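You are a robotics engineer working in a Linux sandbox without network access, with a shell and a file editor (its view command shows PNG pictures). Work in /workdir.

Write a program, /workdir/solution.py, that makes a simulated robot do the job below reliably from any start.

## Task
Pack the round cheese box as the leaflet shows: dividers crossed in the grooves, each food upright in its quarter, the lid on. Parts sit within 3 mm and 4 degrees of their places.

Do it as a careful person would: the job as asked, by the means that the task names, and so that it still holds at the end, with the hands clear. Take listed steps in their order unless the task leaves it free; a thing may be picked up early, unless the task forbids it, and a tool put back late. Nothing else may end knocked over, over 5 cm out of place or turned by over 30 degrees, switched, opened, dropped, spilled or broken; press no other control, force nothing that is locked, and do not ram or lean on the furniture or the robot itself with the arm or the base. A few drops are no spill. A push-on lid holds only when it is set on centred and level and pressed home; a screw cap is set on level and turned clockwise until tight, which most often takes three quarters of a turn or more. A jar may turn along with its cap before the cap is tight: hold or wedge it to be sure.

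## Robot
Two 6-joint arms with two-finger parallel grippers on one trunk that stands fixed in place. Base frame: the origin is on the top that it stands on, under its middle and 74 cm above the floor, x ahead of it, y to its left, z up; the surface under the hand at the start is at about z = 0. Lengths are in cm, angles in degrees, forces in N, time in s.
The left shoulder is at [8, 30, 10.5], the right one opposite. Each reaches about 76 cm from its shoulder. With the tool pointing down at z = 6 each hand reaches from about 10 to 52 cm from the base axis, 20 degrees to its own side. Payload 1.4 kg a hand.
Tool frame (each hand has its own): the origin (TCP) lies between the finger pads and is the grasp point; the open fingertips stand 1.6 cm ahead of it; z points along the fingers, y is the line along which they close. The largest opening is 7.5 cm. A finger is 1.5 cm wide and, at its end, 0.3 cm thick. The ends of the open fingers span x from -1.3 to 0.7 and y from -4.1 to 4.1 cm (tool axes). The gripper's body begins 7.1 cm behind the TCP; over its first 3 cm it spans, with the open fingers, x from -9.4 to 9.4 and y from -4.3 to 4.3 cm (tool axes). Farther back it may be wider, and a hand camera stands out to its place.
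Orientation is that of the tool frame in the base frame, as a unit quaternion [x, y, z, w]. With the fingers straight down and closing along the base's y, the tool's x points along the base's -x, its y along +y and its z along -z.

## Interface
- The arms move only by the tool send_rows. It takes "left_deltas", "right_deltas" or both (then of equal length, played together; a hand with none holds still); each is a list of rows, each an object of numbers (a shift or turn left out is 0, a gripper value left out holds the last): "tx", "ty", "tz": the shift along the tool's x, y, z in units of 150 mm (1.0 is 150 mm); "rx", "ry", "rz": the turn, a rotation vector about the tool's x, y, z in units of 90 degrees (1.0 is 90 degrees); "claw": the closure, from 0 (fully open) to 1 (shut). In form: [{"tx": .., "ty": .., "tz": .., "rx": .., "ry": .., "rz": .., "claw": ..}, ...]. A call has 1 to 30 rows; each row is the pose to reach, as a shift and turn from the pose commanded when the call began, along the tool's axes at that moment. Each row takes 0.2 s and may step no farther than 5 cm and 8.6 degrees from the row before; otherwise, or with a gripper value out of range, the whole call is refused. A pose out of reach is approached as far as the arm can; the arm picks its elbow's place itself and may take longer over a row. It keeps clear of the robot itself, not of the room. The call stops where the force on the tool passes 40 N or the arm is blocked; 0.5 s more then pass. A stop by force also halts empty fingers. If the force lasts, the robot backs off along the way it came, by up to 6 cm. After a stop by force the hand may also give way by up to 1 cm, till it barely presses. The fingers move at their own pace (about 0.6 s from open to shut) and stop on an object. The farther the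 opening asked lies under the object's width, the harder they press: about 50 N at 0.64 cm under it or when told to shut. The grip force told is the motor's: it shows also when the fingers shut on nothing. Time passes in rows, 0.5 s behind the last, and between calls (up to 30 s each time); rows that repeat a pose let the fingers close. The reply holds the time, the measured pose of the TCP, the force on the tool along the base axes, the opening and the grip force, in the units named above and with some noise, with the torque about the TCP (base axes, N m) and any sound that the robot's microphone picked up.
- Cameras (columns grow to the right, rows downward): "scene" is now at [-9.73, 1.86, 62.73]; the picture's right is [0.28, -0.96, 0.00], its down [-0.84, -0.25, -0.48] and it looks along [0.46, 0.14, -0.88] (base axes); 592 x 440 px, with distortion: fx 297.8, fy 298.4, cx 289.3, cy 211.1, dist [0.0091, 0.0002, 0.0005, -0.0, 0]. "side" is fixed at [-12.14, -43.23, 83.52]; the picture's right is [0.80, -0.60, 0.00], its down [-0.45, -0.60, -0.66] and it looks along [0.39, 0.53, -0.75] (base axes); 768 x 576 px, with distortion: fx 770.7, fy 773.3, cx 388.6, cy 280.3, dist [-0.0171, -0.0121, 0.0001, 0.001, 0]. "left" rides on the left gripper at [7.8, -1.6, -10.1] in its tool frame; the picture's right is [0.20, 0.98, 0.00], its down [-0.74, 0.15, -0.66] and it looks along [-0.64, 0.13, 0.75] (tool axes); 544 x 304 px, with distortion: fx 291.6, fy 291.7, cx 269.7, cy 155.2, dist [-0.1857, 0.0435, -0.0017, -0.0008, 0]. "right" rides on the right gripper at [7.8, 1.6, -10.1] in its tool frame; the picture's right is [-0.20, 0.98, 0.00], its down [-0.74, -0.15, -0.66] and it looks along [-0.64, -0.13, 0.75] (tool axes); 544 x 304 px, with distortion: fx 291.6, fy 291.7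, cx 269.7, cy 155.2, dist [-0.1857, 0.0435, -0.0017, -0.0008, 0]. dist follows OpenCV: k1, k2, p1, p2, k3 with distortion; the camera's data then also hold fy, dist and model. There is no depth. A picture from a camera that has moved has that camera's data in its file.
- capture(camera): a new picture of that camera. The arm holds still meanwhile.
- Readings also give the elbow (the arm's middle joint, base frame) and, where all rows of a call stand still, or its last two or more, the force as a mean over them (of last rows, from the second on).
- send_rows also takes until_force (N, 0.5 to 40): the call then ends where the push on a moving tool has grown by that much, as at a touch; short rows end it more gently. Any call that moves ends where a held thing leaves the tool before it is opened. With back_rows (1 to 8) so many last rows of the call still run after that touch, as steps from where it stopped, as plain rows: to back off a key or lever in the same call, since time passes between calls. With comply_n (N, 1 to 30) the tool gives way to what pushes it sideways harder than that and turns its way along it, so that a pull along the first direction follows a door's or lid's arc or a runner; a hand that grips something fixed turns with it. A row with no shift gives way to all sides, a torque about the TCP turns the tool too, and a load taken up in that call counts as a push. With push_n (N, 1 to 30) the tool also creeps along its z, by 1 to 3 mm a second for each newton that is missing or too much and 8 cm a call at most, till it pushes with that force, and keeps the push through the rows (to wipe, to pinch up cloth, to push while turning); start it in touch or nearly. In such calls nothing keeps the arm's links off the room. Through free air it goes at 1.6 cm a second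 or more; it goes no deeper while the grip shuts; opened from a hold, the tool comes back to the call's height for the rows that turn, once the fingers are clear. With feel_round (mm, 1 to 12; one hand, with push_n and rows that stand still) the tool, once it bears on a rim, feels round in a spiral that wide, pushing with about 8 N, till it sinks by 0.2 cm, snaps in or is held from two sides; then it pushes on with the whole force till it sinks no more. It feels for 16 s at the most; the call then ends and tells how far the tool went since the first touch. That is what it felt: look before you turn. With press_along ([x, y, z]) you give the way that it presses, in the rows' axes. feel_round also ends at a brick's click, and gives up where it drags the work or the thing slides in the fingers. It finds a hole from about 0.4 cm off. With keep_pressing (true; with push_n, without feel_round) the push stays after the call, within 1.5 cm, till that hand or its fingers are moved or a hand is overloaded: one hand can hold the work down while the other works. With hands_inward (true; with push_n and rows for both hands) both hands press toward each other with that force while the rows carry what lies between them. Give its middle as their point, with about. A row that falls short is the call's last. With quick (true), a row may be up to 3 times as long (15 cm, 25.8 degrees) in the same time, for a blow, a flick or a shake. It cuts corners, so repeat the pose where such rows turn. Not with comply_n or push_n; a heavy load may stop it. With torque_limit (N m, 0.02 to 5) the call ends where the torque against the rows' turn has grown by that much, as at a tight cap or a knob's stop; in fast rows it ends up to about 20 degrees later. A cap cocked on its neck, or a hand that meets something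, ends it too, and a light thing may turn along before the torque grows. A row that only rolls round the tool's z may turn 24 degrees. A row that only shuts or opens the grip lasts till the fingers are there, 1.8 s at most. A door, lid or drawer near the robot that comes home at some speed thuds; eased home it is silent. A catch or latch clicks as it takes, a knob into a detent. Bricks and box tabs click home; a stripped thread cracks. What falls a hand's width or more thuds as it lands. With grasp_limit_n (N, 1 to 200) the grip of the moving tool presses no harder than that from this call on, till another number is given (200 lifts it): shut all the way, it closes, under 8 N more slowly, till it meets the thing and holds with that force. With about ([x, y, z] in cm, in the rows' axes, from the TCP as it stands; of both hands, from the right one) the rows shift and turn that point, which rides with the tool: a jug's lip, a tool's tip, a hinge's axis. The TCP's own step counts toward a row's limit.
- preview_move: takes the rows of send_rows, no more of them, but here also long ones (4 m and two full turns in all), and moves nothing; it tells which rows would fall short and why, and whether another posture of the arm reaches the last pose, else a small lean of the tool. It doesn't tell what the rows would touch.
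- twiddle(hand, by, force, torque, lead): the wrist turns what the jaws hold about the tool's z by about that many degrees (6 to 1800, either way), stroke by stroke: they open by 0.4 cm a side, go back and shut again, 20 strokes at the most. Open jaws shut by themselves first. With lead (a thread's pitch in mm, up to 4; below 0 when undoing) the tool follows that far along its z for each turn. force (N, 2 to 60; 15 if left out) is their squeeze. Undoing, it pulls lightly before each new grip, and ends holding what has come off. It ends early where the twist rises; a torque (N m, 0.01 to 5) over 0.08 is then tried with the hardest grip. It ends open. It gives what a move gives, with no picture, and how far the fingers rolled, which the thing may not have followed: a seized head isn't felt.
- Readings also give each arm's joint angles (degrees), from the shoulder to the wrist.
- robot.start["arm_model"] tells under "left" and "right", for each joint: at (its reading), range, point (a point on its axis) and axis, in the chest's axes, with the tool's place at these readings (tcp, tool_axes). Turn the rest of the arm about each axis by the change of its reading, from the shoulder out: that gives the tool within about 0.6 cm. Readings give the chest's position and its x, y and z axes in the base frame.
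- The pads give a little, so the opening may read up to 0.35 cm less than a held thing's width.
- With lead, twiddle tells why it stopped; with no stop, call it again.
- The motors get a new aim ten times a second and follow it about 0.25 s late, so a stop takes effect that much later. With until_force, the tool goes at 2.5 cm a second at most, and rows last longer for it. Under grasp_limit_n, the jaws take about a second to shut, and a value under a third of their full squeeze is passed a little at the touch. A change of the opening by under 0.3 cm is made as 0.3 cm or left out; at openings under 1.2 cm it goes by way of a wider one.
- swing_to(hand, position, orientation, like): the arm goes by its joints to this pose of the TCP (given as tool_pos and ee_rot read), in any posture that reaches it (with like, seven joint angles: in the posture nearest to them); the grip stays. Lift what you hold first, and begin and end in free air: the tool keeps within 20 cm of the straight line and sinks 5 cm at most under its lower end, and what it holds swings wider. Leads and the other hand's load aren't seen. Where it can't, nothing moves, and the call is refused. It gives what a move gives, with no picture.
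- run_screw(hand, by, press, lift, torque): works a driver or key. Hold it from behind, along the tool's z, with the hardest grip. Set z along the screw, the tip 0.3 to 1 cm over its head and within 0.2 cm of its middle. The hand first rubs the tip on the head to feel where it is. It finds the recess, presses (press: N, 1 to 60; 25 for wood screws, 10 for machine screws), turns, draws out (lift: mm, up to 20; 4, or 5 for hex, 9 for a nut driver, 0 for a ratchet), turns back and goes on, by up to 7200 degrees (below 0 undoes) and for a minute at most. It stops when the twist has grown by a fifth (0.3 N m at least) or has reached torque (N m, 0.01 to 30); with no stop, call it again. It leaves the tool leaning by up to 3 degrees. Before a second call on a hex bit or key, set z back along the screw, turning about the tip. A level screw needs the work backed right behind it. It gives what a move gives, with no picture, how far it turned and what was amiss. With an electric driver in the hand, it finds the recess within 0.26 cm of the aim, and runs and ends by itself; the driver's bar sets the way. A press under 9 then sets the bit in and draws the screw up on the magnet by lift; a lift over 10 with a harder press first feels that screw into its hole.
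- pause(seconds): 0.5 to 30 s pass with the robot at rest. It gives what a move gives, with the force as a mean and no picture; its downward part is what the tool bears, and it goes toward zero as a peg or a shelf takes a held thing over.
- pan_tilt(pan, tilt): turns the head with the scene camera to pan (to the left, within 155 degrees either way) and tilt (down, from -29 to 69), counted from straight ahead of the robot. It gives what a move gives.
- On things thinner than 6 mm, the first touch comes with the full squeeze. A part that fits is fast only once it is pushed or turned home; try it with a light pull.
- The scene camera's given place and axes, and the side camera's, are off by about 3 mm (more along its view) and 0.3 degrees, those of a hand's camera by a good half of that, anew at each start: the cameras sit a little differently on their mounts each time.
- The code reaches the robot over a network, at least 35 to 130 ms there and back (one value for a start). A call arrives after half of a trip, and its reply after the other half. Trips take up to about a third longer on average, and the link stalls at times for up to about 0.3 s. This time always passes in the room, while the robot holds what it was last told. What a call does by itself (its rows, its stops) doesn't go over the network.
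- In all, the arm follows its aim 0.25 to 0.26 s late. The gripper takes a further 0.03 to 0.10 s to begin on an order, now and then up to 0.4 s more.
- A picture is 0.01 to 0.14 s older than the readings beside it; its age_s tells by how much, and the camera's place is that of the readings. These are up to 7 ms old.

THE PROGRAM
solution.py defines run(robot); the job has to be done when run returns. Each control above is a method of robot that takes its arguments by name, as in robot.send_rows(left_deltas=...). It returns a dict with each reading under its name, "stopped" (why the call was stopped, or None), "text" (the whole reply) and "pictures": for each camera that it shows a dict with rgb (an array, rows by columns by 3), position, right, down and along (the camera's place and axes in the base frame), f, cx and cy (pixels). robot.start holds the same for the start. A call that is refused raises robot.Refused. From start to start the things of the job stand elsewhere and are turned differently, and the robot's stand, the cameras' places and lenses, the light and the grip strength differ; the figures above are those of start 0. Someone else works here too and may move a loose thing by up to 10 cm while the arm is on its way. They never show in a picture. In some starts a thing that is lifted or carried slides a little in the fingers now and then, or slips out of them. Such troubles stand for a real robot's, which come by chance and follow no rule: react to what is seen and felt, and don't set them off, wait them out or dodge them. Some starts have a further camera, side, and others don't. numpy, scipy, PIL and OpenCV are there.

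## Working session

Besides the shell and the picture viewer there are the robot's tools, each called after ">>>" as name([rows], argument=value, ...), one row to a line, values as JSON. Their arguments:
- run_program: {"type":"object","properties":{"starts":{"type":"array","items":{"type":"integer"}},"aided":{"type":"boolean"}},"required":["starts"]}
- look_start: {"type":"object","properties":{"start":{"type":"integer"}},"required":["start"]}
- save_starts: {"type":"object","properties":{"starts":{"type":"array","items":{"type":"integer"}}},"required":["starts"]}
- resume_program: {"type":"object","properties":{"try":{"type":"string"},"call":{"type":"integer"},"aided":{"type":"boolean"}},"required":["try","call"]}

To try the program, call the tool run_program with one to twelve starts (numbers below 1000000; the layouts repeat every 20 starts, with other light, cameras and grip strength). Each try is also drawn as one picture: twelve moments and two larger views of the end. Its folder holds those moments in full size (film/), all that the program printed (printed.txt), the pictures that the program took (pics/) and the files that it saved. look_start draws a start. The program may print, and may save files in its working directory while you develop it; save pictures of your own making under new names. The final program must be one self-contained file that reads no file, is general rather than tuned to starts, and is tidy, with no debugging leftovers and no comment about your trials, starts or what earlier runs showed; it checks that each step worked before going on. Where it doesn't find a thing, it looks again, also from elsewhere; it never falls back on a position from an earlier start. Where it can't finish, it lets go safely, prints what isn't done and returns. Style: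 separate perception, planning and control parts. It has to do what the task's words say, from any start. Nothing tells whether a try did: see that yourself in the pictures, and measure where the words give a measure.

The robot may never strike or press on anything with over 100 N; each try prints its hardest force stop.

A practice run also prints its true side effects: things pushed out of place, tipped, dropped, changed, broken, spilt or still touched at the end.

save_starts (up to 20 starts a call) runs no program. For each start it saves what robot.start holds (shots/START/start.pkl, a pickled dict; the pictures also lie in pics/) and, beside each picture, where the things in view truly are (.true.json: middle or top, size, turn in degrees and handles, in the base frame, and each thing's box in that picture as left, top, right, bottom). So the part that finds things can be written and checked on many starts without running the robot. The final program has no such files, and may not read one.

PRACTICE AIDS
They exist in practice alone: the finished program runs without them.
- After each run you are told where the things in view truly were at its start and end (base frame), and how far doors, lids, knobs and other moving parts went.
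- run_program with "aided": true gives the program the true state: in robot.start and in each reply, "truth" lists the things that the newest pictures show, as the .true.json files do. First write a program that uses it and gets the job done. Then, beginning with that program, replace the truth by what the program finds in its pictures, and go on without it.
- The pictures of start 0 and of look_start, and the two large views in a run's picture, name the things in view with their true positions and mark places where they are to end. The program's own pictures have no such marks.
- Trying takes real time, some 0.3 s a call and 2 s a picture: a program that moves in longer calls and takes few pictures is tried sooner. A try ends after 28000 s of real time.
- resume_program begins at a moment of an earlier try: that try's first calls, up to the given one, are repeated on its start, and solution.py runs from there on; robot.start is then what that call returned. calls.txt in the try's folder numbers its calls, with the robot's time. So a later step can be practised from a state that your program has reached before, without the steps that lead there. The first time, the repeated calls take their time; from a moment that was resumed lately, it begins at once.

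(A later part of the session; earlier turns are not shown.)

```bash
cd /workdir; sed -n 1,480p src/p2_perception.py
```

```text
# ======================================================================================
# Perception: finding a shape in one picture
# ======================================================================================

TONE_MIX = np.array([[0.3, 1, 0], [0.55, -1, 1], [0.15, 0, -1]], np.float32)
GAMMA = 2.4

Fit = namedtuple("Fit", "pose information pull edges_seen edges_found colour")


class View:
    """One picture, with its lens and a mask of the pixels that the robot itself doesn't cover."""

    def __init__(self, camera, picture):
        self.camera, self.read_pose = camera, read_camera(picture)
        self.pose = self.read_pose  # until the belief has corrected it
        self.focal = np.array([picture["f"], picture.get("fy", picture["f"])])
        self.centre = np.array([picture["cx"], picture["cy"]])
        self.distortion = picture.get("dist", np.zeros(5))
        rgb = picture["rgb"].astype(np.float32)
        self.light = cv2.GaussianBlur(((rgb + 14) / 128) ** GAMMA, (0, 0), 0.6)
        tone = np.log(cv2.GaussianBlur(rgb, (0, 0), 0.6) + 20) @ TONE_MIX
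        wood = tone[::4, ::4][(tone[::4, ::4] > (4.2, 0.1, 0.2)).all(-1)]
        self.tone = tone - (np.median(wood, 0) if len(wood) > 200 else np.float32((5.0, 0.2, 0.3)))
        self.burnt = cv2.blur((rgb[..., [1, 0, 1]] > 246).astype(np.float32), (3, 3))
        self.free = np.zeros(rgb.shape[:2], np.uint8)
        self.free[2:-2, 2:-2] = 1

    def project(self, T, points):
        q = apply(T, points)
        depth = np.maximum(q[..., 2], 0.5)
        x, y = q[..., 0] / depth, q[..., 1] / depth
        k1, k2, p1, p2, k3 = self.distortion
        r2 = np.minimum(x * x + y * y, 4)
        k = 1 + r2 * (k1 + r2 * (k2 + r2 * k3))
        return np.stack([x * k + 2 * p1 * x * y + p2 * (r2 + 2 * x * x),
                         y * k + p1 * (r2 + 2 * y * y) + 2 * p2 * x * y], -1) * self.focal + self.centre

    @staticmethod
    def sample(image, pixels, mode=cv2.INTER_LINEAR):
        flat = pixels.reshape(-1, 2).astype(np.float32)
        rows = np.resize(flat, (len(flat) // 1024 + 1, 1024, 2))
        values = cv2.remap(image, rows, None, mode).reshape((-1,) + image.shape[2:])
        return values[:len(flat)].reshape(pixels.shape[:-1] + image.shape[2:])

    def shows(self, pixels):
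        return self.sample(self.free, pixels, cv2.INTER_NEAREST) > 0

    def hide(self, T, points, margin=4):
        """Mask the convex hull of the points, if they lie before the camera."""
        if apply(T, points)[:, 2].min() > 0.5:
            hull = cv2.convexHull(np.round(self.project(T, points)).astype(np.int32))
            cv2.fillConvexPoly(self.free, hull, 0)
            cv2.polylines(self.free, [hull], True, 0, 2 * margin)

    def normals(self, T, edges):
        """Where the edges lie in the picture, and the unit vectors across them."""
        pixels = self.project(T, edges[:, :3])
        along = self.project(T, edges[:, :3] + 0.01 * edges[:, 3:6]) - pixels
        across = self.project(T, edges[:, :3] + 0.01 * edges[:, 6:9]) - pixels
        normal = unit(along[..., ::-1] * (-1, 1))
        return pixels, normal * np.where(dot(normal, across) < 0, -1, 1)[..., None]


def edge_strength(step, change):
    return np.where(change.any(-1), dot(step, change), np.linalg.norm(step, axis=-1))


def mean_seen(values, seen, unseen=0.25):
    """The mean over the last axis, drawn towards a middling value where little is seen."""
    weights = np.where(seen, 1, 0.35)
    return (np.where(seen, values, unseen) * weights).sum(-1) / np.maximum(weights.sum(-1), 1e-6)


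def edge_score(view, T, edges, span, clear=True):
    pixels, normal = view.normals(T, edges)
    step = view.sample(view.tone, pixels + span * normal) - view.sample(view.tone, pixels - span * normal)
    return mean_seen(np.clip(edge_strength(step, edges[:, 9:]) / 0.2, -0.5, 1), view.shows(pixels) & clear)


def colour_match(view, T, patches):
    pixels = view.project(T, patches[:, :3])
    off = (view.sample(view.tone, pixels) - patches[:, 3:6]) / patches[:, 6:]
    off = np.where((off < 0) & (view.sample(view.burnt, pixels) > 0.3), 0, off)
    return np.exp(-dot(off, off) / 4), view.shows(pixels)


def thinned(rows, count):
    return rows[::max(1, round(len(rows) / count))]


def match_edges(view, T, edges, reach):
    """Look across each edge for the nearest clear step of tone; gives pixels, normals and weights."""
    pixels, normal = view.normals(T, edges)
    offsets = np.arange(-reach - 1.5, reach + 1.6, 0.5)
    line = pixels[:, None] + offsets[:, None] * normal[:, None]
    light = sum(view.sample(view.light, line + k * normal[:, None, ::-1] * (-1, 1)) for k in (-1.2, 0, 1.2))
    profile = light / (light.mean(1, keepdims=True) + 1e-4) @ TONE_MIX / GAMMA
    strength = edge_strength(profile[:, 4:] - profile[:, :-4], edges[:, None, 9:])
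    before, at, after, offsets = strength[:, :-2], strength[:, 1:-1], strength[:, 2:], offsets[3:-3]
    peaks = (at >= before) & (at > after) & view.shows(line[:, 3:-3])
    appeal = peaks * np.sqrt(np.maximum(at, 0)) * np.exp(-0.5 * (offsets / reach) ** 2)
    best = np.arange(len(edges)), appeal.argmax(1)
    shift = offsets[best[1]] + 0.25 * (before - after)[best] / np.minimum((before - 2 * at + after)[best], -1e-6)
    weight = np.clip((at[best] - 0.025) / 0.08, 0, 1) * (appeal[best] > 0)
    return pixels + (shift * (weight > 0))[:, None] * normal, normal, weight


class Search:
    """Finds a thing near its expected pose in the camera's frame.

    spread is the covariance of that pose, as a twist in the thing's frame. unblocked tells
    which of some points in that frame no other thing hides.
    """

    def __init__(self, view, thing, expected, spread, unblocked):
        self.view, self.thing, self.unblocked = view, thing, unblocked
        self.expected, self.spread, self.root = expected, spread, np.linalg.cholesky(spread)
        points = thing.edges(invert(expected)[:3, 3])[:, :3]
        pixels = view.project(self.pose_at(np.vstack([np.zeros(6), self.root.T])), points)
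        self.in_view = view.shows(pixels[0])
        self.in_view[self.in_view] = unblocked(points[self.in_view])
        self.blur = np.sqrt(np.median(((pixels[1:] - pixels[0]) ** 2).sum((0, 2))))  # in pixels

    def pose_at(self, x):
        return self.expected @ twist(x)

    def model(self, T):
        eye = invert(T)[:3, 3]
        return [rows[self.unblocked(rows[:, :3])] for rows in (self.thing.edges(eye), self.thing.patches(eye))]

    def rough(self, random):
        """A likely twist, by sampling ever closer round the best poses so far."""
        edges, patches = self.model(self.expected)
        edges, root, blur = thinned(edges, 90), self.root, self.blur
        best, step = np.zeros((1, 6)), 1.4
        while step * blur > 2.5:
            draws = best[random.integers(len(best), size=700)] + step * random.standard_normal((700, 6))
            draws = np.vstack([best, draws])
            T = self.pose_at(draws @ root.T)
            score = (edge_score(self.view, T, edges, np.clip(step * blur / 5, 1.5, 4))
                     + 0.6 * mean_seen(*colour_match(self.view, T, patches)) - 0.004 * dot(draws, draws))
            best, step = draws[np.argsort(-score)[:12]], step * 0.45
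        return root @ best[0]

    def refine(self, x):
        """Fit the edges robustly, starting from the twist x."""
        view, prior = self.view, np.linalg.inv(self.spread)
        for reach in (5, 4, 3, 2, 2):
            edges, patches = self.model(self.pose_at(x))
            edges = edges[view.shows(view.project(self.pose_at(x), edges[:, :3]))]
            if len(edges) < 12:
                return None
            target, normal, weight = match_edges(view, self.pose_at(x), edges, reach)
            nudged = self.pose_at(x) @ twist(np.vstack([np.zeros(6), 1e-3 * np.eye(6)]))
            offsets = dot(view.project(nudged, edges[:, :3]) - target, normal)
            residual, J, step = offsets[0], (offsets[1:] - offsets[0]).T / 1e-3, np.zeros(6)
            for scale in np.geomspace(reach, max(0.6, reach / 5), 8):
                weighted = J.T * weight / (1 + ((residual + J @ step) / scale) ** 2) ** 2 / max(1, scale) ** 2
                step = -np.linalg.solve(weighted @ J + prior, weighted @ residual + prior @ x)
            x, residual = untwist(twist(x) @ twist(step)), residual + J @ step
        match, seen = colour_match(view, self.pose_at(x), patches)
        return Fit(self.pose_at(x), weighted @ J, -weighted @ residual, len(edges),
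                   np.mean(np.minimum(2 * weight, 1) * (np.abs(residual) < 1)),
                   match[seen].mean() if seen.sum() > 2 else np.nan)

    def run(self, random, least_share=0.3):
        """The best fit, or None if too little of the thing is in view to judge."""
        if self.in_view.sum() < 16 or self.in_view.mean() < least_share:
            return None
        unmoved = self.refine(np.zeros(6))
        moved = [self.refine(x) for x in (self.rough(random), self.rough(random)) if x.any()]
        return max(filter(None, [unmoved, *moved]), default=None,
                   key=lambda fit: fit_merit(fit) + 0.04 * (fit is unmoved))


def fit_merit(fit):
    return fit.edges_found + 0.5 * np.nan_to_num(fit.colour, nan=0.4)


def is_sound(fit):
    return fit is not None and fit.edges_found > 0.45 and not fit.colour < 0.3


def scan(view, thing, posture, spots, count):
    """The likeliest of the spots for the thing to rest on, as level poses."""
    world, eye = invert(view.pose), view.pose[:3, 3]
    spots = spots[view.shows(view.project(world, spots + Z))]
    if not len(spots):
        return []
    away = pose(about(Z, heading(spots - eye) - 90), spots)
    typical_eye = np.median(apply(invert(away), eye[None]), 0)
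    shortlist = []
    for turn in pose(about(Z, np.array(posture.yaws))):
        model_eye = apply(invert(turn @ posture.pose), typical_eye)[0]
        T = world @ away @ turn @ posture.pose
        colour = mean_seen(*colour_match(view, T, thing.patches(model_eye)), unseen=0.1)
        keep = np.argsort(-colour)[:3000 // len(posture.yaws)]
        edges = thinned(thing.edges(model_eye), 80)
        span = max(1.6, 0.25 * view.focal[0] / np.linalg.norm(typical_eye))
        shortlist.append((away[keep] @ turn, colour[keep] + edge_score(view, T[keep], edges, span)))
    T, scores = map(np.concatenate, zip(*shortlist))
    T, found = T[np.argsort(-scores)], []
    while len(T) and len(found) < count:
        found.append(T[0])
        apart = np.linalg.norm(T[:, :3, 3] - T[0, :3, 3], axis=1) > 2.5
        T = T[apart | (T[:, :3, 0] @ T[0, :3, 0] < 0.5)]
    return found


def find_table_end(view):
    """The y at which the table ends on the right, where a wall may stand."""
    x, y = np.meshgrid(np.arange(20, 56, 2), np.arange(-43, -75, -0.5), indexing="ij")
    pixels = view.project(invert(view.pose), np.stack([x, y, 0 * x], -1))
    wood = (np.abs(view.sample(view.tone, pixels)[..., 1:]) < (0.07, 0.12)).all(-1) & view.shows(pixels)
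    return np.percentile(np.where(wood, y, y.max()).min(1), 15)


def find_trays(view):
    """The trays on the table, and their bare spots as rows of x, y and free radius."""
    cell = 0.5
    x, y = np.meshgrid(np.arange(0, 60, cell), np.arange(-50, 80, cell), indexing="ij")
    pixels = view.project(invert(view.pose), np.stack([x, y, 0 * x + Tray.rim_height], -1))
    tone = view.sample(view.tone, pixels)
    blue = ((tone[..., 1] < -0.15) & (tone[..., 2] < -0.2) & view.shows(pixels)).astype(np.uint8)
    count, labels = cv2.connectedComponents(cv2.morphologyEx(blue, cv2.MORPH_OPEN, np.ones((2, 2), np.uint8)))
    trays = [Tray(np.c_[x[labels == k], y[labels == k]]) for k in range(1, count) if (labels == k).sum() > 240]
    room = cv2.distanceTransform(blue, cv2.DIST_L2, 5) * cell
    return trays, np.stack([x, y, room], -1)[room > 0]


# ======================================================================================
# Perception: the belief about where everything truly is
# ======================================================================================

FREE = np.inf
NUDGED = np.array([0.5, 0.5, 0, 0, 0, 2])        # how far a resting thing may have been pushed, in level axes
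WEDGED = np.array([0.03, 0.03, 0.3, 1, 1, 0.2])  # how far a divider or the lid may stand proud of its seat
SLIPPED = np.array([0.2, 0, 0.6, 0, 5, 0])       # how far a held thing may have slid, in the tool's axes


class Belief:
    """An extended Kalman filter over the things' poses and the errors of the arms and cameras.

    The arms' readings are off by degrees, so each picture of a thing also calibrates the arm
    that took it. A thing's pose is kept relative to its carrier: the table (None), the box or
    a hand. Methods that take x work on a stack of states, which gives their derivatives.
    """

    PLAY = np.array([0.08, 0.08, 0.1, 0.15, 0.25, 0.25])  # joint errors that change as the arm moves

    def __init__(self, start, linkages):
        self.linkages = linkages
        self.mean, self.cov, self.slots = np.zeros(0), np.zeros((0, 0)), {}
        self.carrier, self.anchor, self.lost, self.dropped = {}, {}, set(), set()
        self.trays, self.racks = [], []
        self.table_end = find_table_end(View("right", start["pictures"]["right"]))
        self.reading = {hand: read_tool(start, hand) for hand in HANDS}
        self.opening = {hand: start[hand + "_grip_width"] for hand in HANDS}
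        self.head = read_camera(start["pictures"]["scene"])
        self.reset("scene", [0.3, 0.3, 0.5, 0.3, 0.3, 0.3])
        for hand in HANDS:
            self.reset((hand, "offset"), [1, 1, 1.2, 2, 3, 3.5])
            self.reset((hand, "flex"), [0.01, 0.1, 0.15, 0.4, 0.6, 0.3], [0, 0.1, 0.2, 0.6, 1, 0.5])
            self.reset((hand, "play"), self.PLAY)
            self.reset((hand, "shift"), [1, 1, 1])
            self.reset((hand, "mount"), [0.17, 0.17, 0.2, 0.2, 0.2, 0.2])

    @contextmanager
    def supposing(self):
        """Whatever is changed within this block is undone at its end."""
        saved = {name: copy(value) for name, value in vars(self).items()}
        try:
            yield
        finally:
            vars(self).update(saved)

    def reset(self, key, sigma, mean=0.0):
        if key not in self.slots:
            self.slots[key] = slice(len(self.mean), len(self.mean) + len(sigma))
            self.mean, self.cov = np.pad(self.mean, (0, len(sigma))), np.pad(self.cov, (0, len(sigma)))
        slot = self.slots[key]
        self.mean[slot], self.cov[slot], self.cov[:, slot] = mean, 0, 0
        self.loosen(key, sigma)

    def loosen(self, key, sigma):
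        self.cov[self.slots[key], self.slots[key]] += np.diag(np.square(sigma))

    def spread(self, thing, sigma):
        """As a covariance in the thing's frame, errors given in the axes of its hand, or else in level axes."""
        T = self.place(thing)
        if self.carrier[thing] in HANDS:
            frame = invert(T) @ self.tool(self.carrier[thing])
        else:
            frame = invert(T) @ pose(p=thing.middle(T))
        root = untwist(frame @ twist(1e-3 * np.diag(sigma)) @ invert(frame)) / 1e-3
        return root.T @ root

    def unsettle(self, thing, sigma):
        self.cov[self.slots[thing], self.slots[thing]] += self.spread(thing, sigma)

    def value(self, key, x):
        return (self.mean if x is None else x)[..., self.slots[key]]

    def note_reading(self, hand, reading):
        step = untwist(invert(self.reading[hand]) @ reading)
        kept = np.exp(-(np.linalg.norm(step[:3]) + np.linalg.norm(step[3:]) / 3) / 12)
        slot = self.slots[hand, "play"]
        self.mean[slot] *= kept
        self.cov[slot] *= kept
        self.cov[:, slot] *= kept
        self.loosen((hand, "play"), self.PLAY * np.sqrt(1 - kept ** 2))
        self.reading[hand] = reading

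    def tool(self, hand, x=None, reading=None):
        """The true pose of the tool."""
        T = self.reading[hand] if reading is None else reading
        errors = (self.value((hand, "offset"), x) + self.value((hand, "play"), x)
                  + self.value((hand, "flex"), x) * self.linkages[hand].gravity(T))
        return pose(p=self.value((hand, "shift"), x)) @ self.linkages[hand].turned(T, errors)

    def reading_for(self, hand, target, rounds=4):
        """What the arm reads when its tool truly is at the target."""
        reading = target
        for _ in range(rounds):
            reading = reading @ invert(self.tool(hand, reading=reading)) @ target
        return reading

    def camera(self, name, x=None):
        if name == "scene":
            return self.head @ twist(self.value("scene", x))
        return self.tool(name, x) @ self.linkages[name].mount @ twist(self.value((name, "mount"), x))

    def place(self, item, x=None):
        """The true pose of the table (None), a hand or a thing."""
        if item is None:
            return np.eye(4)
        if item in HANDS:
            return self.tool(item, x)
        return self.place(self.carrier[item], x) @ self.anchor[item] @ twist(self.value(item, x))

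    def middle(self, thing):
        return thing.middle(self.place(thing))

    def relative(self, item, to, x=None):
        return invert(self.place(to, x)) @ self.place(item, x)

    def things(self):
        """The things whose places are known."""
        return [thing for thing, carrier in self.carrier.items() if not {thing, carrier} & self.lost]

    def load(self, hand):
        return next((thing for thing in self.things() if self.carrier[thing] == hand), None)

    def distance(self, points, ignore=()):
        """From the points to the nearest thing, or to the table."""
        return np.minimum.reduce([points[..., 2] + 0.3] + [thing.distance(apply(invert(self.place(thing)), points))
                                                           for thing in self.things() if thing not in ignore])

    def put(self, thing, T, sigma, carrier=None):
        """Begin anew with the thing at the pose T on its carrier."""
        self.anchor[thing], self.carrier[thing] = T, carrier
        self.reset(thing, sigma)
        self.lost.discard(thing)

    def forget(self, thing):
        """The thing, and so what it carries, has to be searched for."""
        if self.carrier.get(thing) in HANDS:
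            self.hand_over(thing, None)
            self.dropped.add(thing)
        self.lost.add(thing)

    def hand_over(self, thing, carrier, sigma=np.zeros(6), turn=np.eye(4)):
        """The thing moves with the carrier from now on; its frame is turned and then trusted to sigma."""
        anchor, J = self.linearise(lambda x: self.relative(thing, carrier, x) @ turn)
        change = np.eye(len(self.mean))
        change[self.slots[thing]] = J
        self.cov = change @ self.cov @ change.T
        self.carrier[thing], self.anchor[thing], self.mean[self.slots[thing]] = carrier, anchor, 0
        self.unsettle(thing, sigma)

    def linearise(self, function):
        T = function(self.mean + np.vstack([0 * self.mean, 1e-4 * np.eye(len(self.mean))]))
        return T[0], untwist(invert(T[0]) @ T[1:]).T / 1e-4

    def fuse(self, function, measured, information, pull=np.zeros(6), noise=np.zeros((6, 6))):
        """Take in a measurement of the pose function(x), given in information form."""
        before = self.mean
        for _ in range(3):
            T, J = self.linearise(lambda x: invert(measured) @ function(x))
            error = untwist(T) + J @ (before - self.mean)
            gain = self.cov @ J.T @ np.linalg.inv(np.eye(6) + information @ (J @ self.cov @ J.T + noise))
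            self.mean = before + gain @ (pull - information @ error)
        self.cov = self.cov - gain @ information @ J @ self.cov
        self.cov = (self.cov + self.cov.T) / 2

    def constrain(self, thing, to, measured, sigma, frame=np.eye(4)):
        """Take in that a frame on the thing has this pose relative to a carrier; sigma may be infinite."""
        self.fuse(lambda x: self.relative(thing, to, x) @ frame, measured, np.diag(np.array(sigma, float) ** -2))


class Vision:
    """Takes pictures and feeds what they show into the belief."""

    def __init__(self, robot, belief):
        self.robot, self.belief = robot, belief
        self.random = np.random.default_rng(0)
        self.bare = np.zeros((0, 3))
        self.mistaken = []  # things, each with a point at which it only seemed to be

    def capture(self, camera):
        return self.view(camera, self.robot.capture(camera=camera)["pictures"][camera])

    def overview(self):
        """A picture from the head, from which the trays are mapped."""
        view = self.capture("scene")
        self.belief.trays, self.bare = find_trays(view)
        return view

    def spots(self, thing):
        """Where the thing may rest: on the table and its trays or, after a fall, on top of the box."""
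        x, y = grid(np.arange(6, 58, 0.6), np.arange(-42, 72, 0.6))
        spots = np.c_[x, y, 0 * x + TRAY_FLOOR / 2]
        for box in self.belief.carrier:
            if isinstance(box, Box) and thing in self.belief.dropped:
                over = np.linalg.norm(spots - self.belief.place(box)[:3, 3], axis=1) < box.radius
                spots = np.vstack([spots, spots[over] + box.rib_top * Z])
        return spots

    def bare_spots(self, part):
        """Spots on the trays with room for the part to stand."""
        return self.bare[self.bare[:, 2] > part.radius + 0.8] * (1, 1, 0) + TRAY_FLOOR * Z

    def view(self, camera, picture):
        belief, view = self.belief, View(camera, picture)
        if camera in HANDS:
            belief.note_reading(camera, view.read_pose @ invert(belief.linkages[camera].mount))
        else:
            belief.head = view.read_pose
        view.pose = belief.camera(camera)
        world = invert(view.pose)
        for hand in HANDS:
            T = world @ belief.tool(hand)
            for finger in finger_corners(FINGER[:, 0], belief.opening[hand]):
                for sections in zip(finger, finger[1:]):
                    view.hide(T, np.vstack(sections), 5 if hand == camera else 3)
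            view.hide(T, PALM)
            centres, radii = belief.linkages[hand].balls(belief.tool(hand))
            shown = radii > (4 if hand == camera else 1)
            for centre, radius in zip(apply(world, centres)[shown], radii[shown]):
                view.hide(pose(p=centre), spokes(12) * radius * 0.9, 1)
        return view

    def unblocked(self, view, thing, T):
        """A test for points of the thing at the true pose T: does no other thing hide them?"""
        belief, eye = self.belief, view.pose[:3, 3]
        others = [(other, invert(belief.place(other))) for other in belief.things()
                  if other is not thing and not isinstance(other, Leaflet)]

        def test(points):
            clear = np.ones(len(points), bool)
            for other, frame in others:
                start, middle = apply(frame @ T, points), other.height / 2 * Z
                sight, reach = apply(frame, eye[None]) - start, np.hypot(other.radius, other.height / 2)
                nearest = dot(middle - start, unit(sight))[:, None]
                close = np.linalg.norm(start + nearest * unit(sight) - middle, axis=1) < reach
                steps = np.clip(nearest + np.arange(-reach, reach, 0.3), 0.5, np.linalg.norm(sight, axis=1)[:, None])
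                rays = start[close, None] + steps[close, :, None] * unit(sight)[close, None]
                clear[close] &= other.distance(rays).min(1) > 0.08
            return clear
        return test

    def noise(self, view, thing, T):
        """Covariance of a fit's error from small faults in the model and the lens, and from a grip's squash."""
        eye = invert(T)[:3, 3]
        distance = np.linalg.norm(eye)
        bias = 0.01 + 0.15 * distance / view.focal[0] + 0.03 * (self.belief.carrier[thing] in HANDS)
        noise = np.diag([1.5 * bias] * 3 + [np.degrees(bias / thing.radius)] * 3) ** 2
        noise[:3, :3] += np.outer(eye, eye) * (bias / thing.radius) ** 2
        return noise
```

```bash
cd /workdir; sed -n 238,292p src/p1_models.py; echo ......; sed -n 480,660p src/p2_perception.py
```

```text
    def distance(self, points):
        """Signed distance from the thing's surface."""
        return drum_distance(points, self.radius, 0, self.height)

    def hull(self):
        """Points round its underside and its top."""
        return np.vstack([spokes(16) * self.radius + z * Z for z in (0, self.height)])

    def middle(self, T):
        return T[..., :3, 3] + self.height / 2 * T[..., :3, 2]

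    def wobble(self):
        """Shifts and turns about its middle that each move its outline by about 1 cm."""
        arms = np.cross(np.eye(3)[:, None], self.hull() - self.height / 2 * Z)
        return np.r_[1, 1, 1, np.degrees(0.9 / np.linalg.norm(arms, axis=-1).max(1))]


class Box(Thing):
    name, radius, height = "box", 8.7, 5.6
    bore, floor, rib_radius, rib_top = 8.33, 0.5, 7.54, 4.8
    band = (-0.8, -0.38, -0.04, 0.5, 0.22, 0.18)

    def __init__(self):
        self.grooves_known = False
        self.filled = set()  # headings of the pairs of grooves that hold a divider

    def shows_inside(self, eye, edges):
        points = edges[:, :3]
        at_rim = points + (eye - points) * ((self.height - points[:, 2]) / (eye[2] - points[:, 2]))[:, None]
        return edges[np.hypot(at_rim[:, 0], at_rim[:, 1]) < self.bore - 0.2]

    def groove_edges(self, eye):
        """The ribs beside the empty grooves, and the tops of the dividers in the others."""
        rows = [np.zeros((0, 12))]
        for yaw in (0, 90, 180, 270):
            out = level(yaw)
            for side in (np.cross(Z, out), np.cross(out, Z)):
                if yaw % 180 in self.filled:
                    top = side * Divider.width / 2 + (self.floor + Divider.height) * Z
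                    rows.append(line_edges(top + 0.8 * out, top + 7.4 * out, 14, -side,
                                           BRIGHTER if side @ eye > 1 else ANY))
                elif out @ eye < 5.5:
                    for offset, across in ((0.264, side), (0.70, -side)):
                        foot = out * self.rib_radius + side * offset
                        rows.append(line_edges(foot + Z, foot + 4.1 * Z, 12, across, BRIGHTER))
        return self.shows_inside(eye, np.vstack(rows))

    def edges(self, eye):
        out = spokes(120)
        far, near, floor = out[out @ eye < 6], out[out @ eye > 11], out[::2][out[::2] @ eye < 5]
        rows = [ring_edges(far, self.bore, self.height, far, BRIGHTER),
                ring_edges(out, self.radius, self.height, out, ANY),
                ring_edges(near, 8.75, 1.226, Z, GREENER), ring_edges(near, 8.75, 3.309, -Z, GREENER),
                self.shows_inside(eye, ring_edges(floor, self.bore, 0.42, -floor, BRIGHTER))]
......
        return noise

    def search(self, view, thing, doubt=np.zeros(6)):
        belief = self.belief
        expected, J = belief.linearise(lambda x: invert(belief.camera(view.camera, x)) @ belief.place(thing, x))
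        spread = J @ belief.cov @ J.T + self.noise(view, thing, expected) + belief.spread(thing, doubt)
        return Search(view, thing, expected, spread, self.unblocked(view, thing, belief.place(thing)))

    def observe(self, view, thing, doubt=np.zeros(6)):
        """Update the belief from the picture. True: seen; False: not there; None: out of view.

        doubt is how far the thing may have shifted unnoticed; it counts only if the picture says so.
        """
        belief, search = self.belief, self.search(view, thing, doubt)
        if belief.carrier[thing] in HANDS:
            fit = search.run(self.random, 0)
        else:
            in_passing = not doubt.any() and search.blur > 5
            fit = search.run(self.random, 0.75 if in_passing else min(0.3, search.blur / 40))
        if fit is None:
            return None
        off = untwist(invert(search.expected) @ fit.pose)

        def surprise(spread):
            return off @ np.linalg.solve(np.eye(6) + fit.information @ spread, fit.information @ off)

        if not is_sound(fit) or surprise(search.spread) > 40:
            return False
        if surprise(search.spread - belief.spread(thing, doubt)) > surprise(search.spread) + 10:
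            belief.unsettle(thing, doubt)
        belief.fuse(lambda x: invert(belief.camera(view.camera, x)) @ belief.place(thing, x),
                    fit.pose, fit.information, fit.pull, self.noise(view, thing, fit.pose))
        view.pose = belief.camera(view.camera)
        return True

    def ground(self, thing, T):
        """The height of what the thing at the pose T rests on, and how well that is known."""
        inset = max((tray.inset(thing.middle(T)[None])[0] for tray in self.belief.trays), default=0)
        if inset < -1 or not isinstance(thing, Part):
            return 0, 0.02
        return (TRAY_FLOOR, 0.03) if inset > 1 else (TRAY_FLOOR / 2, TRAY_FLOOR / 2)

    def assume(self, thing, T):
        """Believe that the thing stands level on the ground, at about the pose T."""
        belief, (z, z_sigma) = self.belief, self.ground(thing, T)
        yaw, yaw_sigma = heading(T[:, 0]), 4 if thing.symmetry else 0.01
        if isinstance(thing, Box):
            yaw = heading(belief.place(thing)[:, 0]) if thing in belief.carrier else -90
        belief.put(thing, pose(about(Z, yaw), (*T[:2, 3], z)), [0.6, 0.6, z_sigma, 0.1, 0.1, yaw_sigma])

    def is_plausible(self, view, thing):
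        """It stands clear of the other things and, if it is a divider, shows its notch on the right edge."""
        if isinstance(thing, Divider) and self.notch_sign(view, thing) < 0.04:
            return False
        return self.belief.distance(self.belief.middle(thing)[None], [thing])[0] > 0.3 * thing.height

    def discover(self, view, thing):
        """Look for the thing standing wherever no known thing does; False if it isn't there."""
        belief, options = self.belief, []
        count = 12 if isinstance(thing, Divider) else 5
        for T in scan(self.without_twins(view, thing), thing, thing.postures()[0], self.spots(thing), count):
            with belief.supposing():
                self.assume(thing, T)
                fit = self.search(view, thing).run(self.random)
                if is_sound(fit):
                    self.assume(thing, view.pose @ fit.pose)
                    if self.is_plausible(view, thing):
                        options.append(fit)
        if options:
            self.assume(thing, view.pose @ max(options, key=fit_merit).pose)
            self.observe(view, thing, NUDGED / 10)
        return bool(options)

    def agreement(self, views, part, T, moves, blur):
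        """How well the pictures, and the room that there is, agree with the part being at T after each of the moves."""
        scores = []
        for view in views:
            seen_at, unblocked = invert(view.pose) @ T, self.unblocked(view, part, T)
            eye = invert(seen_at)[:3, 3]
            edges, patches = thinned(part.edges(eye), 50), part.patches(eye)
            span = np.clip(blur * view.focal[0] / np.linalg.norm(eye), 1.5, 8)
            match, seen = colour_match(view, seen_at @ moves, patches)
            scores.append(edge_score(view, seen_at @ moves, edges, span, unblocked(edges[:, :3]))
                          + mean_seen(match, seen & unblocked(patches[:, :3])))
        room = self.belief.distance(apply(T @ moves, part.hull()), [part]).min(-1)
        return np.mean(scores, 0) + 0.5 * np.minimum(room + 0.1, 0)

    def odds(self, part, T):
        """What speaks for a place besides the pictures. A part that has toppled points away from where it was."""
        way = (part.middle(T) - self.belief.middle(part)) * (1, 1, 0)
        errors = sum(other is part and np.linalg.norm(point - part.middle(T)) < 3 for other, point in self.mistaken)
        return 0.03 * dot(unit(way) + Z, T[:3, 2]) - 0.008 * np.linalg.norm(way) - 0.25 * errors

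    def without_twins(self, view, thing):
        """The view, with the known things of this kind masked."""
        view = copy(view)
        view.free = view.free.copy()
        for other in self.belief.things():
            if type(other) is type(thing) and other is not thing:
                view.hide(invert(view.pose) @ self.belief.place(other), other.hull(), 1)
        return view

    def try_out(self, view, part, T):
        """Believe that the part is at about T, and test that in the picture."""
        if isinstance(part, Food) and tilt_of(T) < 8 and T[2, 3] < 1:
            self.assume(part, T)
        else:
            self.belief.put(part, T, 0.3 * part.wobble())
        return self.observe(view, part, NUDGED / 10)

    def locate(self, views, part, spots):
        """Look near the spots for a part that may lie or lean in any way; False if the last picture denies it."""
        middle, last = pose(p=part.height / 2 * Z), views[-1]
        views = [self.without_twins(view, part) for view in views]
        options = [(0, T @ posture.pose) for view in views for posture in part.postures()
                   for T in scan(view, part, posture, spots, max(2, 6 // len(views)))]
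        for step, kept in ((0.0, 16), (1.0, 12), (0.7, 8), (0.5, 6), (0.35, 4), (0.22, 3), (0.14, 2), (0.08, 1)):
            for k, (_, T) in enumerate(options):
                draws = np.vstack([np.zeros(6), self.random.standard_normal((250 if step else 0, 6))])
                moves = middle @ twist(step * draws * part.wobble()) @ invert(middle)
                scores = self.agreement(views, part, T, moves, step / 2 or 0.6)
                options[k] = scores.max() + self.odds(part, T), T @ moves[scores.argmax()]
            options = sorted(options, key=lambda option: -option[0])[:kept]
        for _, T in options:
            with self.belief.supposing():
                seen = self.try_out(last, part, T)
            if seen:
                self.try_out(last, part, T)
                return True
        return False

    def notch_sign(self, view, divider):
        """Positive if the picture shows a gap in that half of the divider where its notch should be."""
        T = invert(view.pose) @ self.belief.place(divider)
        x, z = np.meshgrid(np.r_[-1.4, 1.4, np.arange(-0.4, 0.5, 0.1)], (0.6, 1.1, 1.6, 2.8, 3.3, 3.8))
        pixels = view.project(T, np.stack([x, 0 * x, z], -1))
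        tone = view.sample(view.tone, pixels)
        gap = np.linalg.norm(tone[:, 2:] - tone[:, :2].mean(1, keepdims=True), axis=-1)
        squareness = abs(unit(invert(T)[:3, 3])[1]) * view.shows(pixels).all()
        return (gap[3:].mean(0).max() - gap[:3].mean(0).max()) * squareness * (1 if divider.notch_up else -1)

    def find_notch(self, views, divider):
        """Turn a divider's frame end over end, if its notch is on the other edge."""
        if sum(self.notch_sign(view, divider) for view in views) < 0:
            self.belief.hand_over(divider, None, turn=pose(about(Y, 180), divider.height * Z))

    def lay_flat(self, divider):
        """A divider that seems to lie nearly flat on the ground does so."""
        T = self.belief.place(divider)
        z, z_sigma = self.ground(divider, T)
        if apply(T, divider.hull())[:, 2].max() < z + divider.width + 0.5:
            face = pose(about(Z, heading(T[:, 0])) @ about(X, 90 * np.sign(T[2, 1])), T[:3, 3])
            face[2, 3] = z + divider.width / 2
            self.belief.constrain(divider, None, face, [FREE, z_sigma, FREE, 0.2, FREE, 0.1])

    def find_grooves(self, view, box):
        """Turn the box's frame, by less than 45 degrees, so that its x runs through a pair of grooves."""
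        belief = self.belief
        T = invert(view.pose) @ belief.place(box)
        options = []
        for yaw in np.arange(-45, 45, 0.5):
            turned = T @ pose(about(Z, yaw))
            edges = box.groove_edges(invert(turned)[:3, 3])
            pixels, normal = view.normals(turned, edges)
            step = view.sample(view.tone, pixels + 1.5 * normal) - view.sample(view.tone, pixels - 1.5 * normal)
            options.append(((np.clip(edge_strength(step, edges[:, 9:]), -0.3, 0.3) * view.shows(pixels)).sum(), yaw))
        support, yaw = max(options)
        if support > np.median(options, 0)[0] + 4:
            belief.hand_over(box, None, [0.05, 0.05, 0, 0, 0, 1], pose(about(Z, yaw)))
            box.grooves_known = True
```

```bash
cd /workdir; cat src/p3_planning.py src/p4_control.py
```

```text
# ======================================================================================
# Planning
# ======================================================================================

HEADROOM = 1.4     # of a hand over the things
SAG = 1.4          # by which what it carries may slide down
JOINT_MARGIN = 4
TUCKED = np.array([-30, 85, 80, 0])  # the middle four joints of an arm that is drawn in and up
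STEEPEST_GRIP = 55  # from the vertical
STAND_OFF = 7  # from which one hand comes in to take a part from the other
LET_GO = 1.4   # by which that other then opens
SHOVE = 3.3    # how far a divider is pushed along when it lies too close to something

Grasp = namedtuple("Grasp", "hand grip turn kind score")  # kind is the Grips that grip is one of


def other_hand(hand):
    return HANDS[hand == HANDS[0]]


def mast_distance(points):
    """The head's mast stands at the origin and leans back."""
    return np.minimum(drum_distance(points, 7.0, 0, 11),
                      drum_distance(points + np.multiply.outer(points[..., 2], 0.1 * X), 4.0, 0, 70))


def lowest(thing, T):
    return apply(T, thing.hull())[..., 2].min()


def blend(count):
    """Fractions of a move, easing in and out; the largest step is about 1.5 / count."""
    s = np.arange(1, count + 1) / count
    return s * s * (3 - 2 * s)


def straight(start, end, step):
    """Poses along a straight line, no more than step apart."""
    move = untwist(invert(start) @ end)
    count = int(1.5 * max(np.linalg.norm(move[:3]) / step, np.linalg.norm(move[3:]) / 4)) + 1
    return start @ twist(np.outer(blend(count), move))


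class Planner:
    """Chooses poses and routes for the hands, from the belief."""

    def __init__(self, belief):
        self.belief, self.linkages = belief, belief.linkages
        self.random = np.random.default_rng(0)
        self.variety = 0.0  # how freely it departs from the best choice, which may have failed before

    def rest_pose(self, hand):
        """Out of the other arm's way and of the head's view, without swinging out to the right."""
        yaw, reach, height, pitch = (108, 40, 15, 20) if hand == "left" else (0, 24, 30, 50)
        return tool_pose(self.linkages[hand].base + reach * level(yaw) + height * Z, yaw, pitch)

    def nearest_hand(self, point):
        return min(HANDS, key=lambda hand: np.linalg.norm(point - self.linkages[hand].base))

    def free_height(self, laden=False):
        """The height above which nothing is in the way."""
        belief = self.belief
        tops = [apply(belief.place(thing), thing.hull())[:, 2].max() for thing in belief.things()
                if isinstance(thing, Part) and belief.carrier[thing] not in HANDS]
        return max([Box.height, *tops]) + HEADROOM + SAG * laden

    def distance(self, points, ignore=()):
        belief = self.belief
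        return np.minimum.reduce([belief.distance(points, ignore), mast_distance(points),
                                  points[..., 1] - belief.table_end - 2,
                                  *(fixture.distance(points) for fixture in belief.trays + belief.racks)])

    def arm_gap(self, hand, T, other_pose, fingers=finger_edges(MAX_OPENING)[::9]):
        return ball_gap(*self.linkages[hand].balls(T, fingers),
                        *self.linkages[other_hand(hand)].balls(other_pose, fingers))

    def clearance(self, hand, T, opening, ignore=()):
        """The least gap from the arm, its foot left out, to the things that it doesn't hold."""
        centres, radii = self.linkages[hand].balls(T, finger_edges(opening))
        return (self.distance(centres[..., 1:, :], [*ignore, self.belief.load(hand)]) - radii[1:]).min(-1)

    def freedom(self, hand, T):
        """Positive where the arm can take the true pose T; 1 or more where it can with ease."""
        linkage, reading = self.linkages[hand], self.belief.reading_for(hand, T, rounds=1)
        return np.minimum((linkage.slack(reading) - JOINT_MARGIN) / 12, linkage.self_gap(reading) / 2)

    def strain(self, hand, T):
        """How far the wrist is turned from straight, where the arm is known best."""
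        angles = self.linkages[hand].solve(T)[0]
        return np.abs(angles[..., 5]) / 300 + np.abs(angles[..., 4]) / 100

    def opening(self, hand, T, part, width):
        """How wide to open round the part at the tool pose T, sharing the room with its surroundings."""
        plays = np.linspace(*part.play, 8)
        room = [min(play / 2, self.clearance(hand, T, width + play, [part]) + 0.05) for play in plays]
        return width + plays[np.argmax(room)]

    def rate(self, hand, part, place, grips, width):
        """How well the hand can grip or release the part at the place, in each of its turns; -inf if not."""
        T = place @ part.turns() @ grips[..., None, :, :]
        lifted = raised(T, Box.height + HEADROOM + SAG - lowest(part, place))
        freedom = np.minimum(self.freedom(hand, T), self.freedom(hand, lifted))
        score = np.full(freedom.shape, -np.inf)
        able = (freedom > 0) & (-T[..., 2, 2] > np.cos(np.radians(STEEPEST_GRIP)))
        if able.any():
            T = T[able]
            gap = self.clearance(hand, T, width + part.play[0], [part])
            shut = self.distance(apply(T, finger_edges(width + 0.1)[::3]), [part]).min(-1)
            apart = self.arm_gap(hand, T, self.rest_pose(other_hand(hand)))
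            rating = (2 * np.minimum(gap / 0.5, 1) + 0.5 * np.minimum(gap, 1.5) + np.minimum(freedom[able], 1)
                      - self.strain(hand, T) + self.variety * self.random.random(len(T)))
            score[able] = np.where((np.minimum(gap, shut) > -0.1) & (apart > 2.5), rating, -np.inf)
        return score

    def best_grasp(self, part, start, kinds, onward):
        """The best grip of these kinds with either hand, or None; onward(hand) rates what is to follow."""
        options = []
        for hand, grips in product(HANDS, kinds):
            scores = grips.merits[:, None] + self.rate(hand, part, start, grips.poses, grips.width) + onward(hand)
            k, turn = np.unravel_index(scores.argmax(), scores.shape)
            if np.isfinite(scores[k, turn]):
                options.append(Grasp(hand, grips.poses[k], part.turns()[turn], grips, scores[k, turn]))
        return max(options, default=None, key=lambda grasp: grasp.score)

    def grasp(self, part, start, goal):
        """The best way to take the part from the start to the goal with one grip, or None."""
        grips = part.grips()
        return self.best_grasp(part, start, [grips],
                               lambda hand: self.rate(hand, part, goal, grips.poses, grips.width).max(1)[:, None])

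    def rescue(self, part, goal):
        """The best way to pick the part up at all, or None; rather with the hand that is far from the goal."""
        start, last = self.belief.place(part), self.nearest_hand(goal[:3, 3])
        kinds = [part.grips(), *(part.rescue_grips() if tilt_of(start) > 30 else ())]
        return self.best_grasp(part, start, kinds, lambda hand: 1.5 * (hand != last))

    def shove(self, divider):
        """The touch from which to push a lying divider along, towards more room and easier reach; or None."""
        start = self.belief.place(divider)
        hulls = apply(start @ divider.turns() @ pose(p=-SHOVE * X), divider.hull())
        hulls[..., 2] = np.maximum(hulls[..., 2], 0.8)
        room = np.minimum(self.distance(hulls, [divider]), 1)
        reach = np.min([np.linalg.norm(hulls.mean(1) - self.linkages[hand].base, axis=1) for hand in HANDS], 0)
        prospects = 2 * room.min(1) + 2 * room.mean(1) - np.abs(reach - 30) / 5
        return self.best_grasp(divider, start, [divider.touches()], lambda hand: prospects)

    def turn_for(self, part, goal):
        """The best of its equal turns in which to bring the held part to the goal, or None."""
        hand = self.belief.carrier[part]
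        scores = self.rate(hand, part, goal, self.belief.relative(hand, part), self.belief.opening[hand])
        return part.turns()[scores.argmax()] if np.isfinite(scores.max()) else None

    def relay(self, part, goal, origin, spots):
        """Where to stand the held part for another grip to take it on: where it came from, or on a spot; or None."""
        ring = spots[:, None] + 2 * Z + np.vstack([spokes(12) * (part.radius + 1), spokes(6) * part.radius / 2])
        spots = spots[self.distance(ring, [part]).min(1) > 1.5]
        reach = np.max([np.linalg.norm(spots - self.linkages[hand].base, axis=1) for hand in HANDS], 0)
        places = list(pose(p=spots[np.argsort(reach)][:40:5]))
        if tilt_of(origin) < 1 and origin[2, 3] < Box.floor:
            places.insert(0, origin)
        return next((place for place in places
                     if self.turn_for(part, place) is not None and self.grasp(part, place, goal)), None)

    def hand_gap(self, hand, T, opening):
        """How far the hand keeps from the other one, shut or letting go, when it is at T in that one's tool frame."""
        other = other_hand(hand)
        gaps = [ball_gap(*self.linkages[hand].housing(T), *self.linkages[other].housing(np.eye(4))) - 2]
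        for span in self.belief.opening[other] + np.array([0, LET_GO]):
            gaps += [finger_distance(apply(T, finger_edges(opening)), span).min(-1),
                     finger_distance(apply(invert(T), finger_edges(span)), opening).min(-1)]
        return np.minimum.reduce(gaps)

    def meeting_room(self, giver, offers, takes):
        """Positive where the giver can hold its load out at the offer, and the other hand come in to the take."""
        taker, load = other_hand(giver), self.belief.load(giver)
        low = apply(offers @ self.belief.relative(load, giver), load.hull())[..., 2].min(-1)
        margins = [low - self.free_height(laden=True), self.arm_gap(taker, offers @ takes, offers, NO_POINTS) - 2.2]
        for hand, T in ((giver, offers), (taker, offers @ takes)):
            centres, radii = self.linkages[hand].balls(T)
            margins += [2 * self.freedom(hand, T) - 1, 2 * self.freedom(hand, T @ pose(p=-STAND_OFF * Z)) - 1,
                        (self.distance(centres[:, 1:], [load]) - radii[1:]).min(-1) - 2.2]
        return np.minimum.reduce(margins)

    def best_meeting(self, giver, takes, merits):
        """The best offer and the index of its take, by sampling ever closer round the best so far; or None."""
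        count, random = 1500, self.random
        spots = random.uniform((20, -12, 11), (44, 12, 24), (count, 3))
        yaw, pitch, roll = random.uniform((-110, -20, -100), (110, 70, 100), (count, 3)).T
        offers = tool_pose(spots, heading(spots - self.linkages[giver].base) + yaw, pitch, roll)
        choice = random.integers(len(takes), size=count)
        for spread in (1, 0.8, 0.6, 0.45, 0.3, 0.2, 0):
            room = self.meeting_room(giver, offers, takes[choice])
            strain = self.strain(giver, offers) + self.strain(other_hand(giver), offers @ takes[choice])
            scores = 8 * np.minimum(room, 0.2) + np.minimum(room, 1.5) + merits[choice] - strain - offers[:, 2, 3] / 10
            best = np.argsort(-scores)[:60]
            offers, choice, room = offers[np.tile(best, 20)], choice[np.tile(best, 20)], room[best[0]]
            offers[60:] = offers[60:] @ twist(spread * random.normal(0, (3, 3, 3, 18, 18, 18), (1140, 6)))
            choice[700:] = random.integers(len(takes), size=500)
        return (offers[0], choice[0]) if room > 0 else None

    def meeting(self, part, goal):
        """Where to hold out the part, and the grasp with which the other hand takes it on towards the goal."""
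        giver, turns = self.belief.carrier[part], part.turns()
        taker = other_hand(giver)
        for rescuing, grips in enumerate([part.grips(), *part.rescue_grips()]):
            takes = self.belief.relative(part, giver) @ turns @ grips.poses[:, None]
            gap = self.hand_gap(taker, takes, grips.width + part.play[1])
            onward = self.rate(taker, part, goal, grips.poses, grips.width).max(1)
            if rescuing or part.stands:
                onward = np.maximum(onward, -2)
            merits = (grips.merits + onward)[:, None] + 2 * np.minimum(gap, 1.2)
            able = (gap > 0.3) & np.isfinite(merits)
            found = able.any() and self.best_meeting(giver, takes[able], merits[able])
            if found:
                k, turn = np.argwhere(able)[found[1]]
                return found[0], Grasp(taker, grips.poses[k], turns[turn], grips, merits[k, turn])
        raise Setback(f"the {part.name} can't be brought to its place")

    def viewpoint(self, hand, target, distance, turn, pitch):
        """A tool pose whose camera sees the target beside the fingers, as near to the wish as may be; or None.

        turn is the wished heading of the view, counted from that of the target from the arm's base.
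        The other hand is left room to come down.
        """
        linkage = self.linkages[hand]
        yaw = heading(target - linkage.base) + turn
        yaws, pitches, distances = grid(yaw + np.arange(-100.0, 101, 10), pitch + np.arange(-15.0, 21, 5),
                                        distance * np.array([0.9, 1, 1.12, 1.25, 1.4]))
        T = tool_pose((0, 0, 0), yaws, pitches)
        camera = T @ linkage.mount
        T[:, :3, 3] = target - camera[:, :3, 3] - distances[:, None] * (camera[:, :3, :3] @ unit(Z - 0.24 * Y))
        cost = (np.abs(yaws - yaw) / 40 + np.abs(pitches - pitch) / 20 + 4 * np.abs(distances / distance - 1)
                + self.variety * self.random.random(len(T)))
        able = (self.freedom(hand, T) > 0.4) & (T[:, 2, 3] > self.free_height() + TIP[2])
        T, cost = T[able], cost[able]
        links, sizes = linkage.links(T)
        share = np.linspace(0.1, 1, 7)
        sight = (T @ linkage.mount)[:, None, :3, 3] * (1 - share[:, None]) + np.outer(share, target)
        other_poses = raised(self.belief.tool(other_hand(hand)), np.array([[0], [-4], [-8]]))
        able = ((self.clearance(hand, T, MAX_OPENING) > 1.5) & (self.arm_gap(hand, T, other_poses).min(0) > 3.5)
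                & (ball_gap(sight, share * distance / 4, links[:, Linkage.UPPER_ARM], sizes[Linkage.UPPER_ARM]) > 0))
        return T[able][cost[able].argmin()] if able.any() else None

    def shortfall(self, hand, readings):
        """By how much a path keeps less room than it should; near its ends, it only has to gain room."""
        belief, linkage, load = self.belief, self.linkages[hand], self.belief.load(hand)
        T = belief.tool(hand, reading=readings)
        margins = [self.clearance(hand, T, belief.opening[hand]) - 1.2,
                   self.arm_gap(hand, T, belief.tool(other_hand(hand))) - 3,
                   (linkage.slack(readings) - JOINT_MARGIN) / 3, 2 * (linkage.self_gap(readings) - 0.5)]
        if load:
            hull = apply(T @ belief.relative(load, hand), load.hull())
            margins.append(self.distance(hull, [load]).min(-1) - 1.2 - SAG)
        gain = 0.1 * np.r_[0, np.linalg.norm(np.diff(T[:, :3, 3], axis=0), axis=1).cumsum()]
        return sum((np.minimum(np.minimum(m[0] + gain, m[-1] + gain[-1] - gain), 0) - m).max().clip(0) for m in margins)

    def route(self, hand, start, end, step):
        """Poses to command from the start to the end: the joints turn evenly, with the least detour that is clear."""
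        linkage, samples = self.linkages[hand], np.linspace(0, 1, 31)
        turns = linkage.solve(end)[0] - linkage.solve(start)[0]
        halfway = linkage.turned(start, turns / 2)
        sizes = np.r_[0, np.geomspace(1.5, 16, 60)][:, None]
        shifts = sizes * unit(self.random.standard_normal((len(sizes), 3)) + 1.5 * Z)
        angles = linkage.solve(halfway)[0]
        tucks = np.outer(np.linspace(0.3, 1.3, 6), np.r_[0, TUCKED - angles[1:5], 0])
        detours = np.vstack([linkage.solve(pose(p=shifts) @ halfway)[0] - angles, tucks])

        def path(s, detour):
            return linkage.turned(start, np.outer(s, turns) + np.outer(np.sin(np.pi * s), detour))

        least, best = 1.3, None
        for detour in detours:
            short = self.shortfall(hand, path(samples, detour))
            if short < least - 0.1:
                least, best = short, detour
            if least < 0.15:
                break
        if best is None:
            raise NoRoute(f"there is no clear route for the {hand} hand")
        T = path(samples, best)
        moves = np.linalg.norm(untwist(invert(T[:-1]) @ T[1:]).reshape(-1, 2, 3), axis=-1)
        return path(blend(int(1.5 * len(moves) * (moves / (step, 7)).max()) + 2), best)


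# ======================================================================================
# Control
# ======================================================================================

class Arm:
    """Moves one hand to true poses, by way of the belief's calibration."""

    STIFFNESS = 6    # N per cm
    LEAST_FELT = 16  # N; the joints' friction hides smaller forces
    MOST_LAG = 1.0   # degrees by which a joint trails its command in free air

    def __init__(self, robot, belief, planner, hand):
        self.robot, self.belief, self.planner, self.hand = robot, belief, planner, hand
        self.linkage = belief.linkages[hand]
        self.aim = belief.reading[hand]  # the pose last commanded
        self.trim = np.zeros(6)          # by how much the joints have trailed their command, beyond friction
        self.span = 0.0                  # the width of what it last closed on

    @property
    def pose(self):
        return self.belief.tool(self.hand)

    @property
    def opening(self):
        return self.belief.opening[self.hand]

    def joints(self, T=None):
        return self.linkage.solve(self.belief.reading[self.hand] if T is None else T)[0]

    def send(self, aims, opening=None, **options):
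        """Command up to 30 poses; any stop but that at an awaited touch is a setback."""
        rows = [dict(zip(("tx", "ty", "tz", "rx", "ry", "rz"), move.tolist()))
                for move in untwist(invert(self.aim) @ aims) / (15, 15, 15, 90, 90, 90)]
        if opening is not None:
            rows[0]["claw"] = float(np.clip(1 - opening / MAX_OPENING, 0, 1))
        try:
            reply = self.robot.send_rows(**{self.hand + "_deltas": rows}, **options)
        except self.robot.Refused as refusal:
            raise Setback(f"a move of the {self.hand} hand was refused: {refusal}") from None
        for hand in HANDS:
            self.belief.note_reading(hand, read_tool(reply, hand))
            self.belief.opening[hand] = reply[hand + "_grip_width"]
        reading, stopped = self.belief.reading[self.hand], reply["stopped"]
        if stopped and "as much as was asked" in stopped:
            move = untwist(invert(self.aim) @ aims[-1])
            progress = dot((invert(self.aim) @ reading)[:3, 3], unit(move[:3])) + 0.3
            self.aim = self.aim @ twist(move * progress / np.linalg.norm(move[:3]))
            return
        if stopped or "out of reach" in reply["text"]:
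            self.aim = reading
            raise Setback(f"the {self.hand} hand was stopped: {stopped or 'out of reach'}")
        self.aim = aims[-1]

    @staticmethod
    def drag(turns):
        """By how much friction keeps the joints behind their command after these turns."""
        return 0.25 * np.tanh(turns / 0.4)

    def aim_for(self, target):
        reading = self.belief.reading_for(self.hand, target)
        return self.linkage.turned(reading, self.trim + self.drag(self.joints(reading) - self.joints()))

    def follow(self, aims, **options):
        """Move through free air; what the arm then trails beyond its friction is made up for from now on."""
        before = self.joints()
        for part in np.array_split(np.concatenate([aims, aims[-1:]]), len(aims) // 30 + 1):
            self.send(part, **options)
        lag = self.joints(self.aim) - self.joints() - self.drag(self.joints() - before)
        self.trim = np.clip(0.7 * self.trim + 0.3 * lag, -1.5, 1.5)

    def catch_up(self):
        """After a stop the robot's command is only roughly known; in free air the readings tell it again."""
        lag = self.joints(self.aim) - self.joints()
        self.aim = self.linkage.turned(self.aim, np.clip(lag, -self.MOST_LAG, self.MOST_LAG) - lag)
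        self.trim = np.clip(self.trim, -self.MOST_LAG, self.MOST_LAG)

    def travel(self, target, **options):
        """Go a long way, round whatever is in between."""
        step = 2.6 if self.belief.load(self.hand) else 3.8
        self.follow(self.planner.route(self.hand, self.aim, self.aim_for(target), step), **options)
        self.catch_up()

    def slide(self, target, step=1.5, **options):
        """Go in a straight line."""
        self.follow(straight(self.aim, self.aim_for(target), step), **options)

    def miss(self, target):
        """How far it is from the target, in one figure; height matters less."""
        shift, turn = self.pose[:3, 3] - target[:3, 3], untwist(invert(self.pose) @ target)[3:]
        return max(np.linalg.norm(shift * (1, 1, 0.4)), np.linalg.norm(turn) / 8)

    def settle(self, target, tolerance):
        """Work the arm against its friction until it is at the target."""
        trim = self.trim
        for _ in range(7):
            if self.miss(target) < tolerance:
                return
            self.slide(target, 1.0)
        self.trim = trim

    def push(self, target, force):
        """Go straight to the target and so far below it that the soft arm bears on it with this force."""
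        aim = self.aim_for(raised(target, -force / self.STIFFNESS))
        self.send(straight(self.aim, aim, 0.5)[:30], until_force=max(force, self.LEAST_FELT))

    def rise(self, height):
        if height > 0.3:
            self.slide(raised(self.pose, height))
            self.catch_up()

    def back_off(self):
        """Open a little, and draw back along the fingers."""
        self.open(self.opening + LET_GO)
        self.slide(self.pose @ pose(p=-STAND_OFF * Z))

    def open(self, opening):
        self.send(np.array([self.aim] * 2), opening)

    def close(self, width, force):
        """Shut the fingers; tells whether they have come to rest on something of this width."""
        self.span = width
        try:
            self.send(np.array([self.aim] * 7), 0, grasp_limit_n=force)
            for _ in range(3):
                before = self.opening
                self.send(self.aim[None])
                if abs(self.opening - before) < 0.06:
                    break
        except Setback:
            return False
        return self.holds()

    def holds(self):
        return max(self.span - 0.6, 0.15) < self.opening < self.span + 0.3
```

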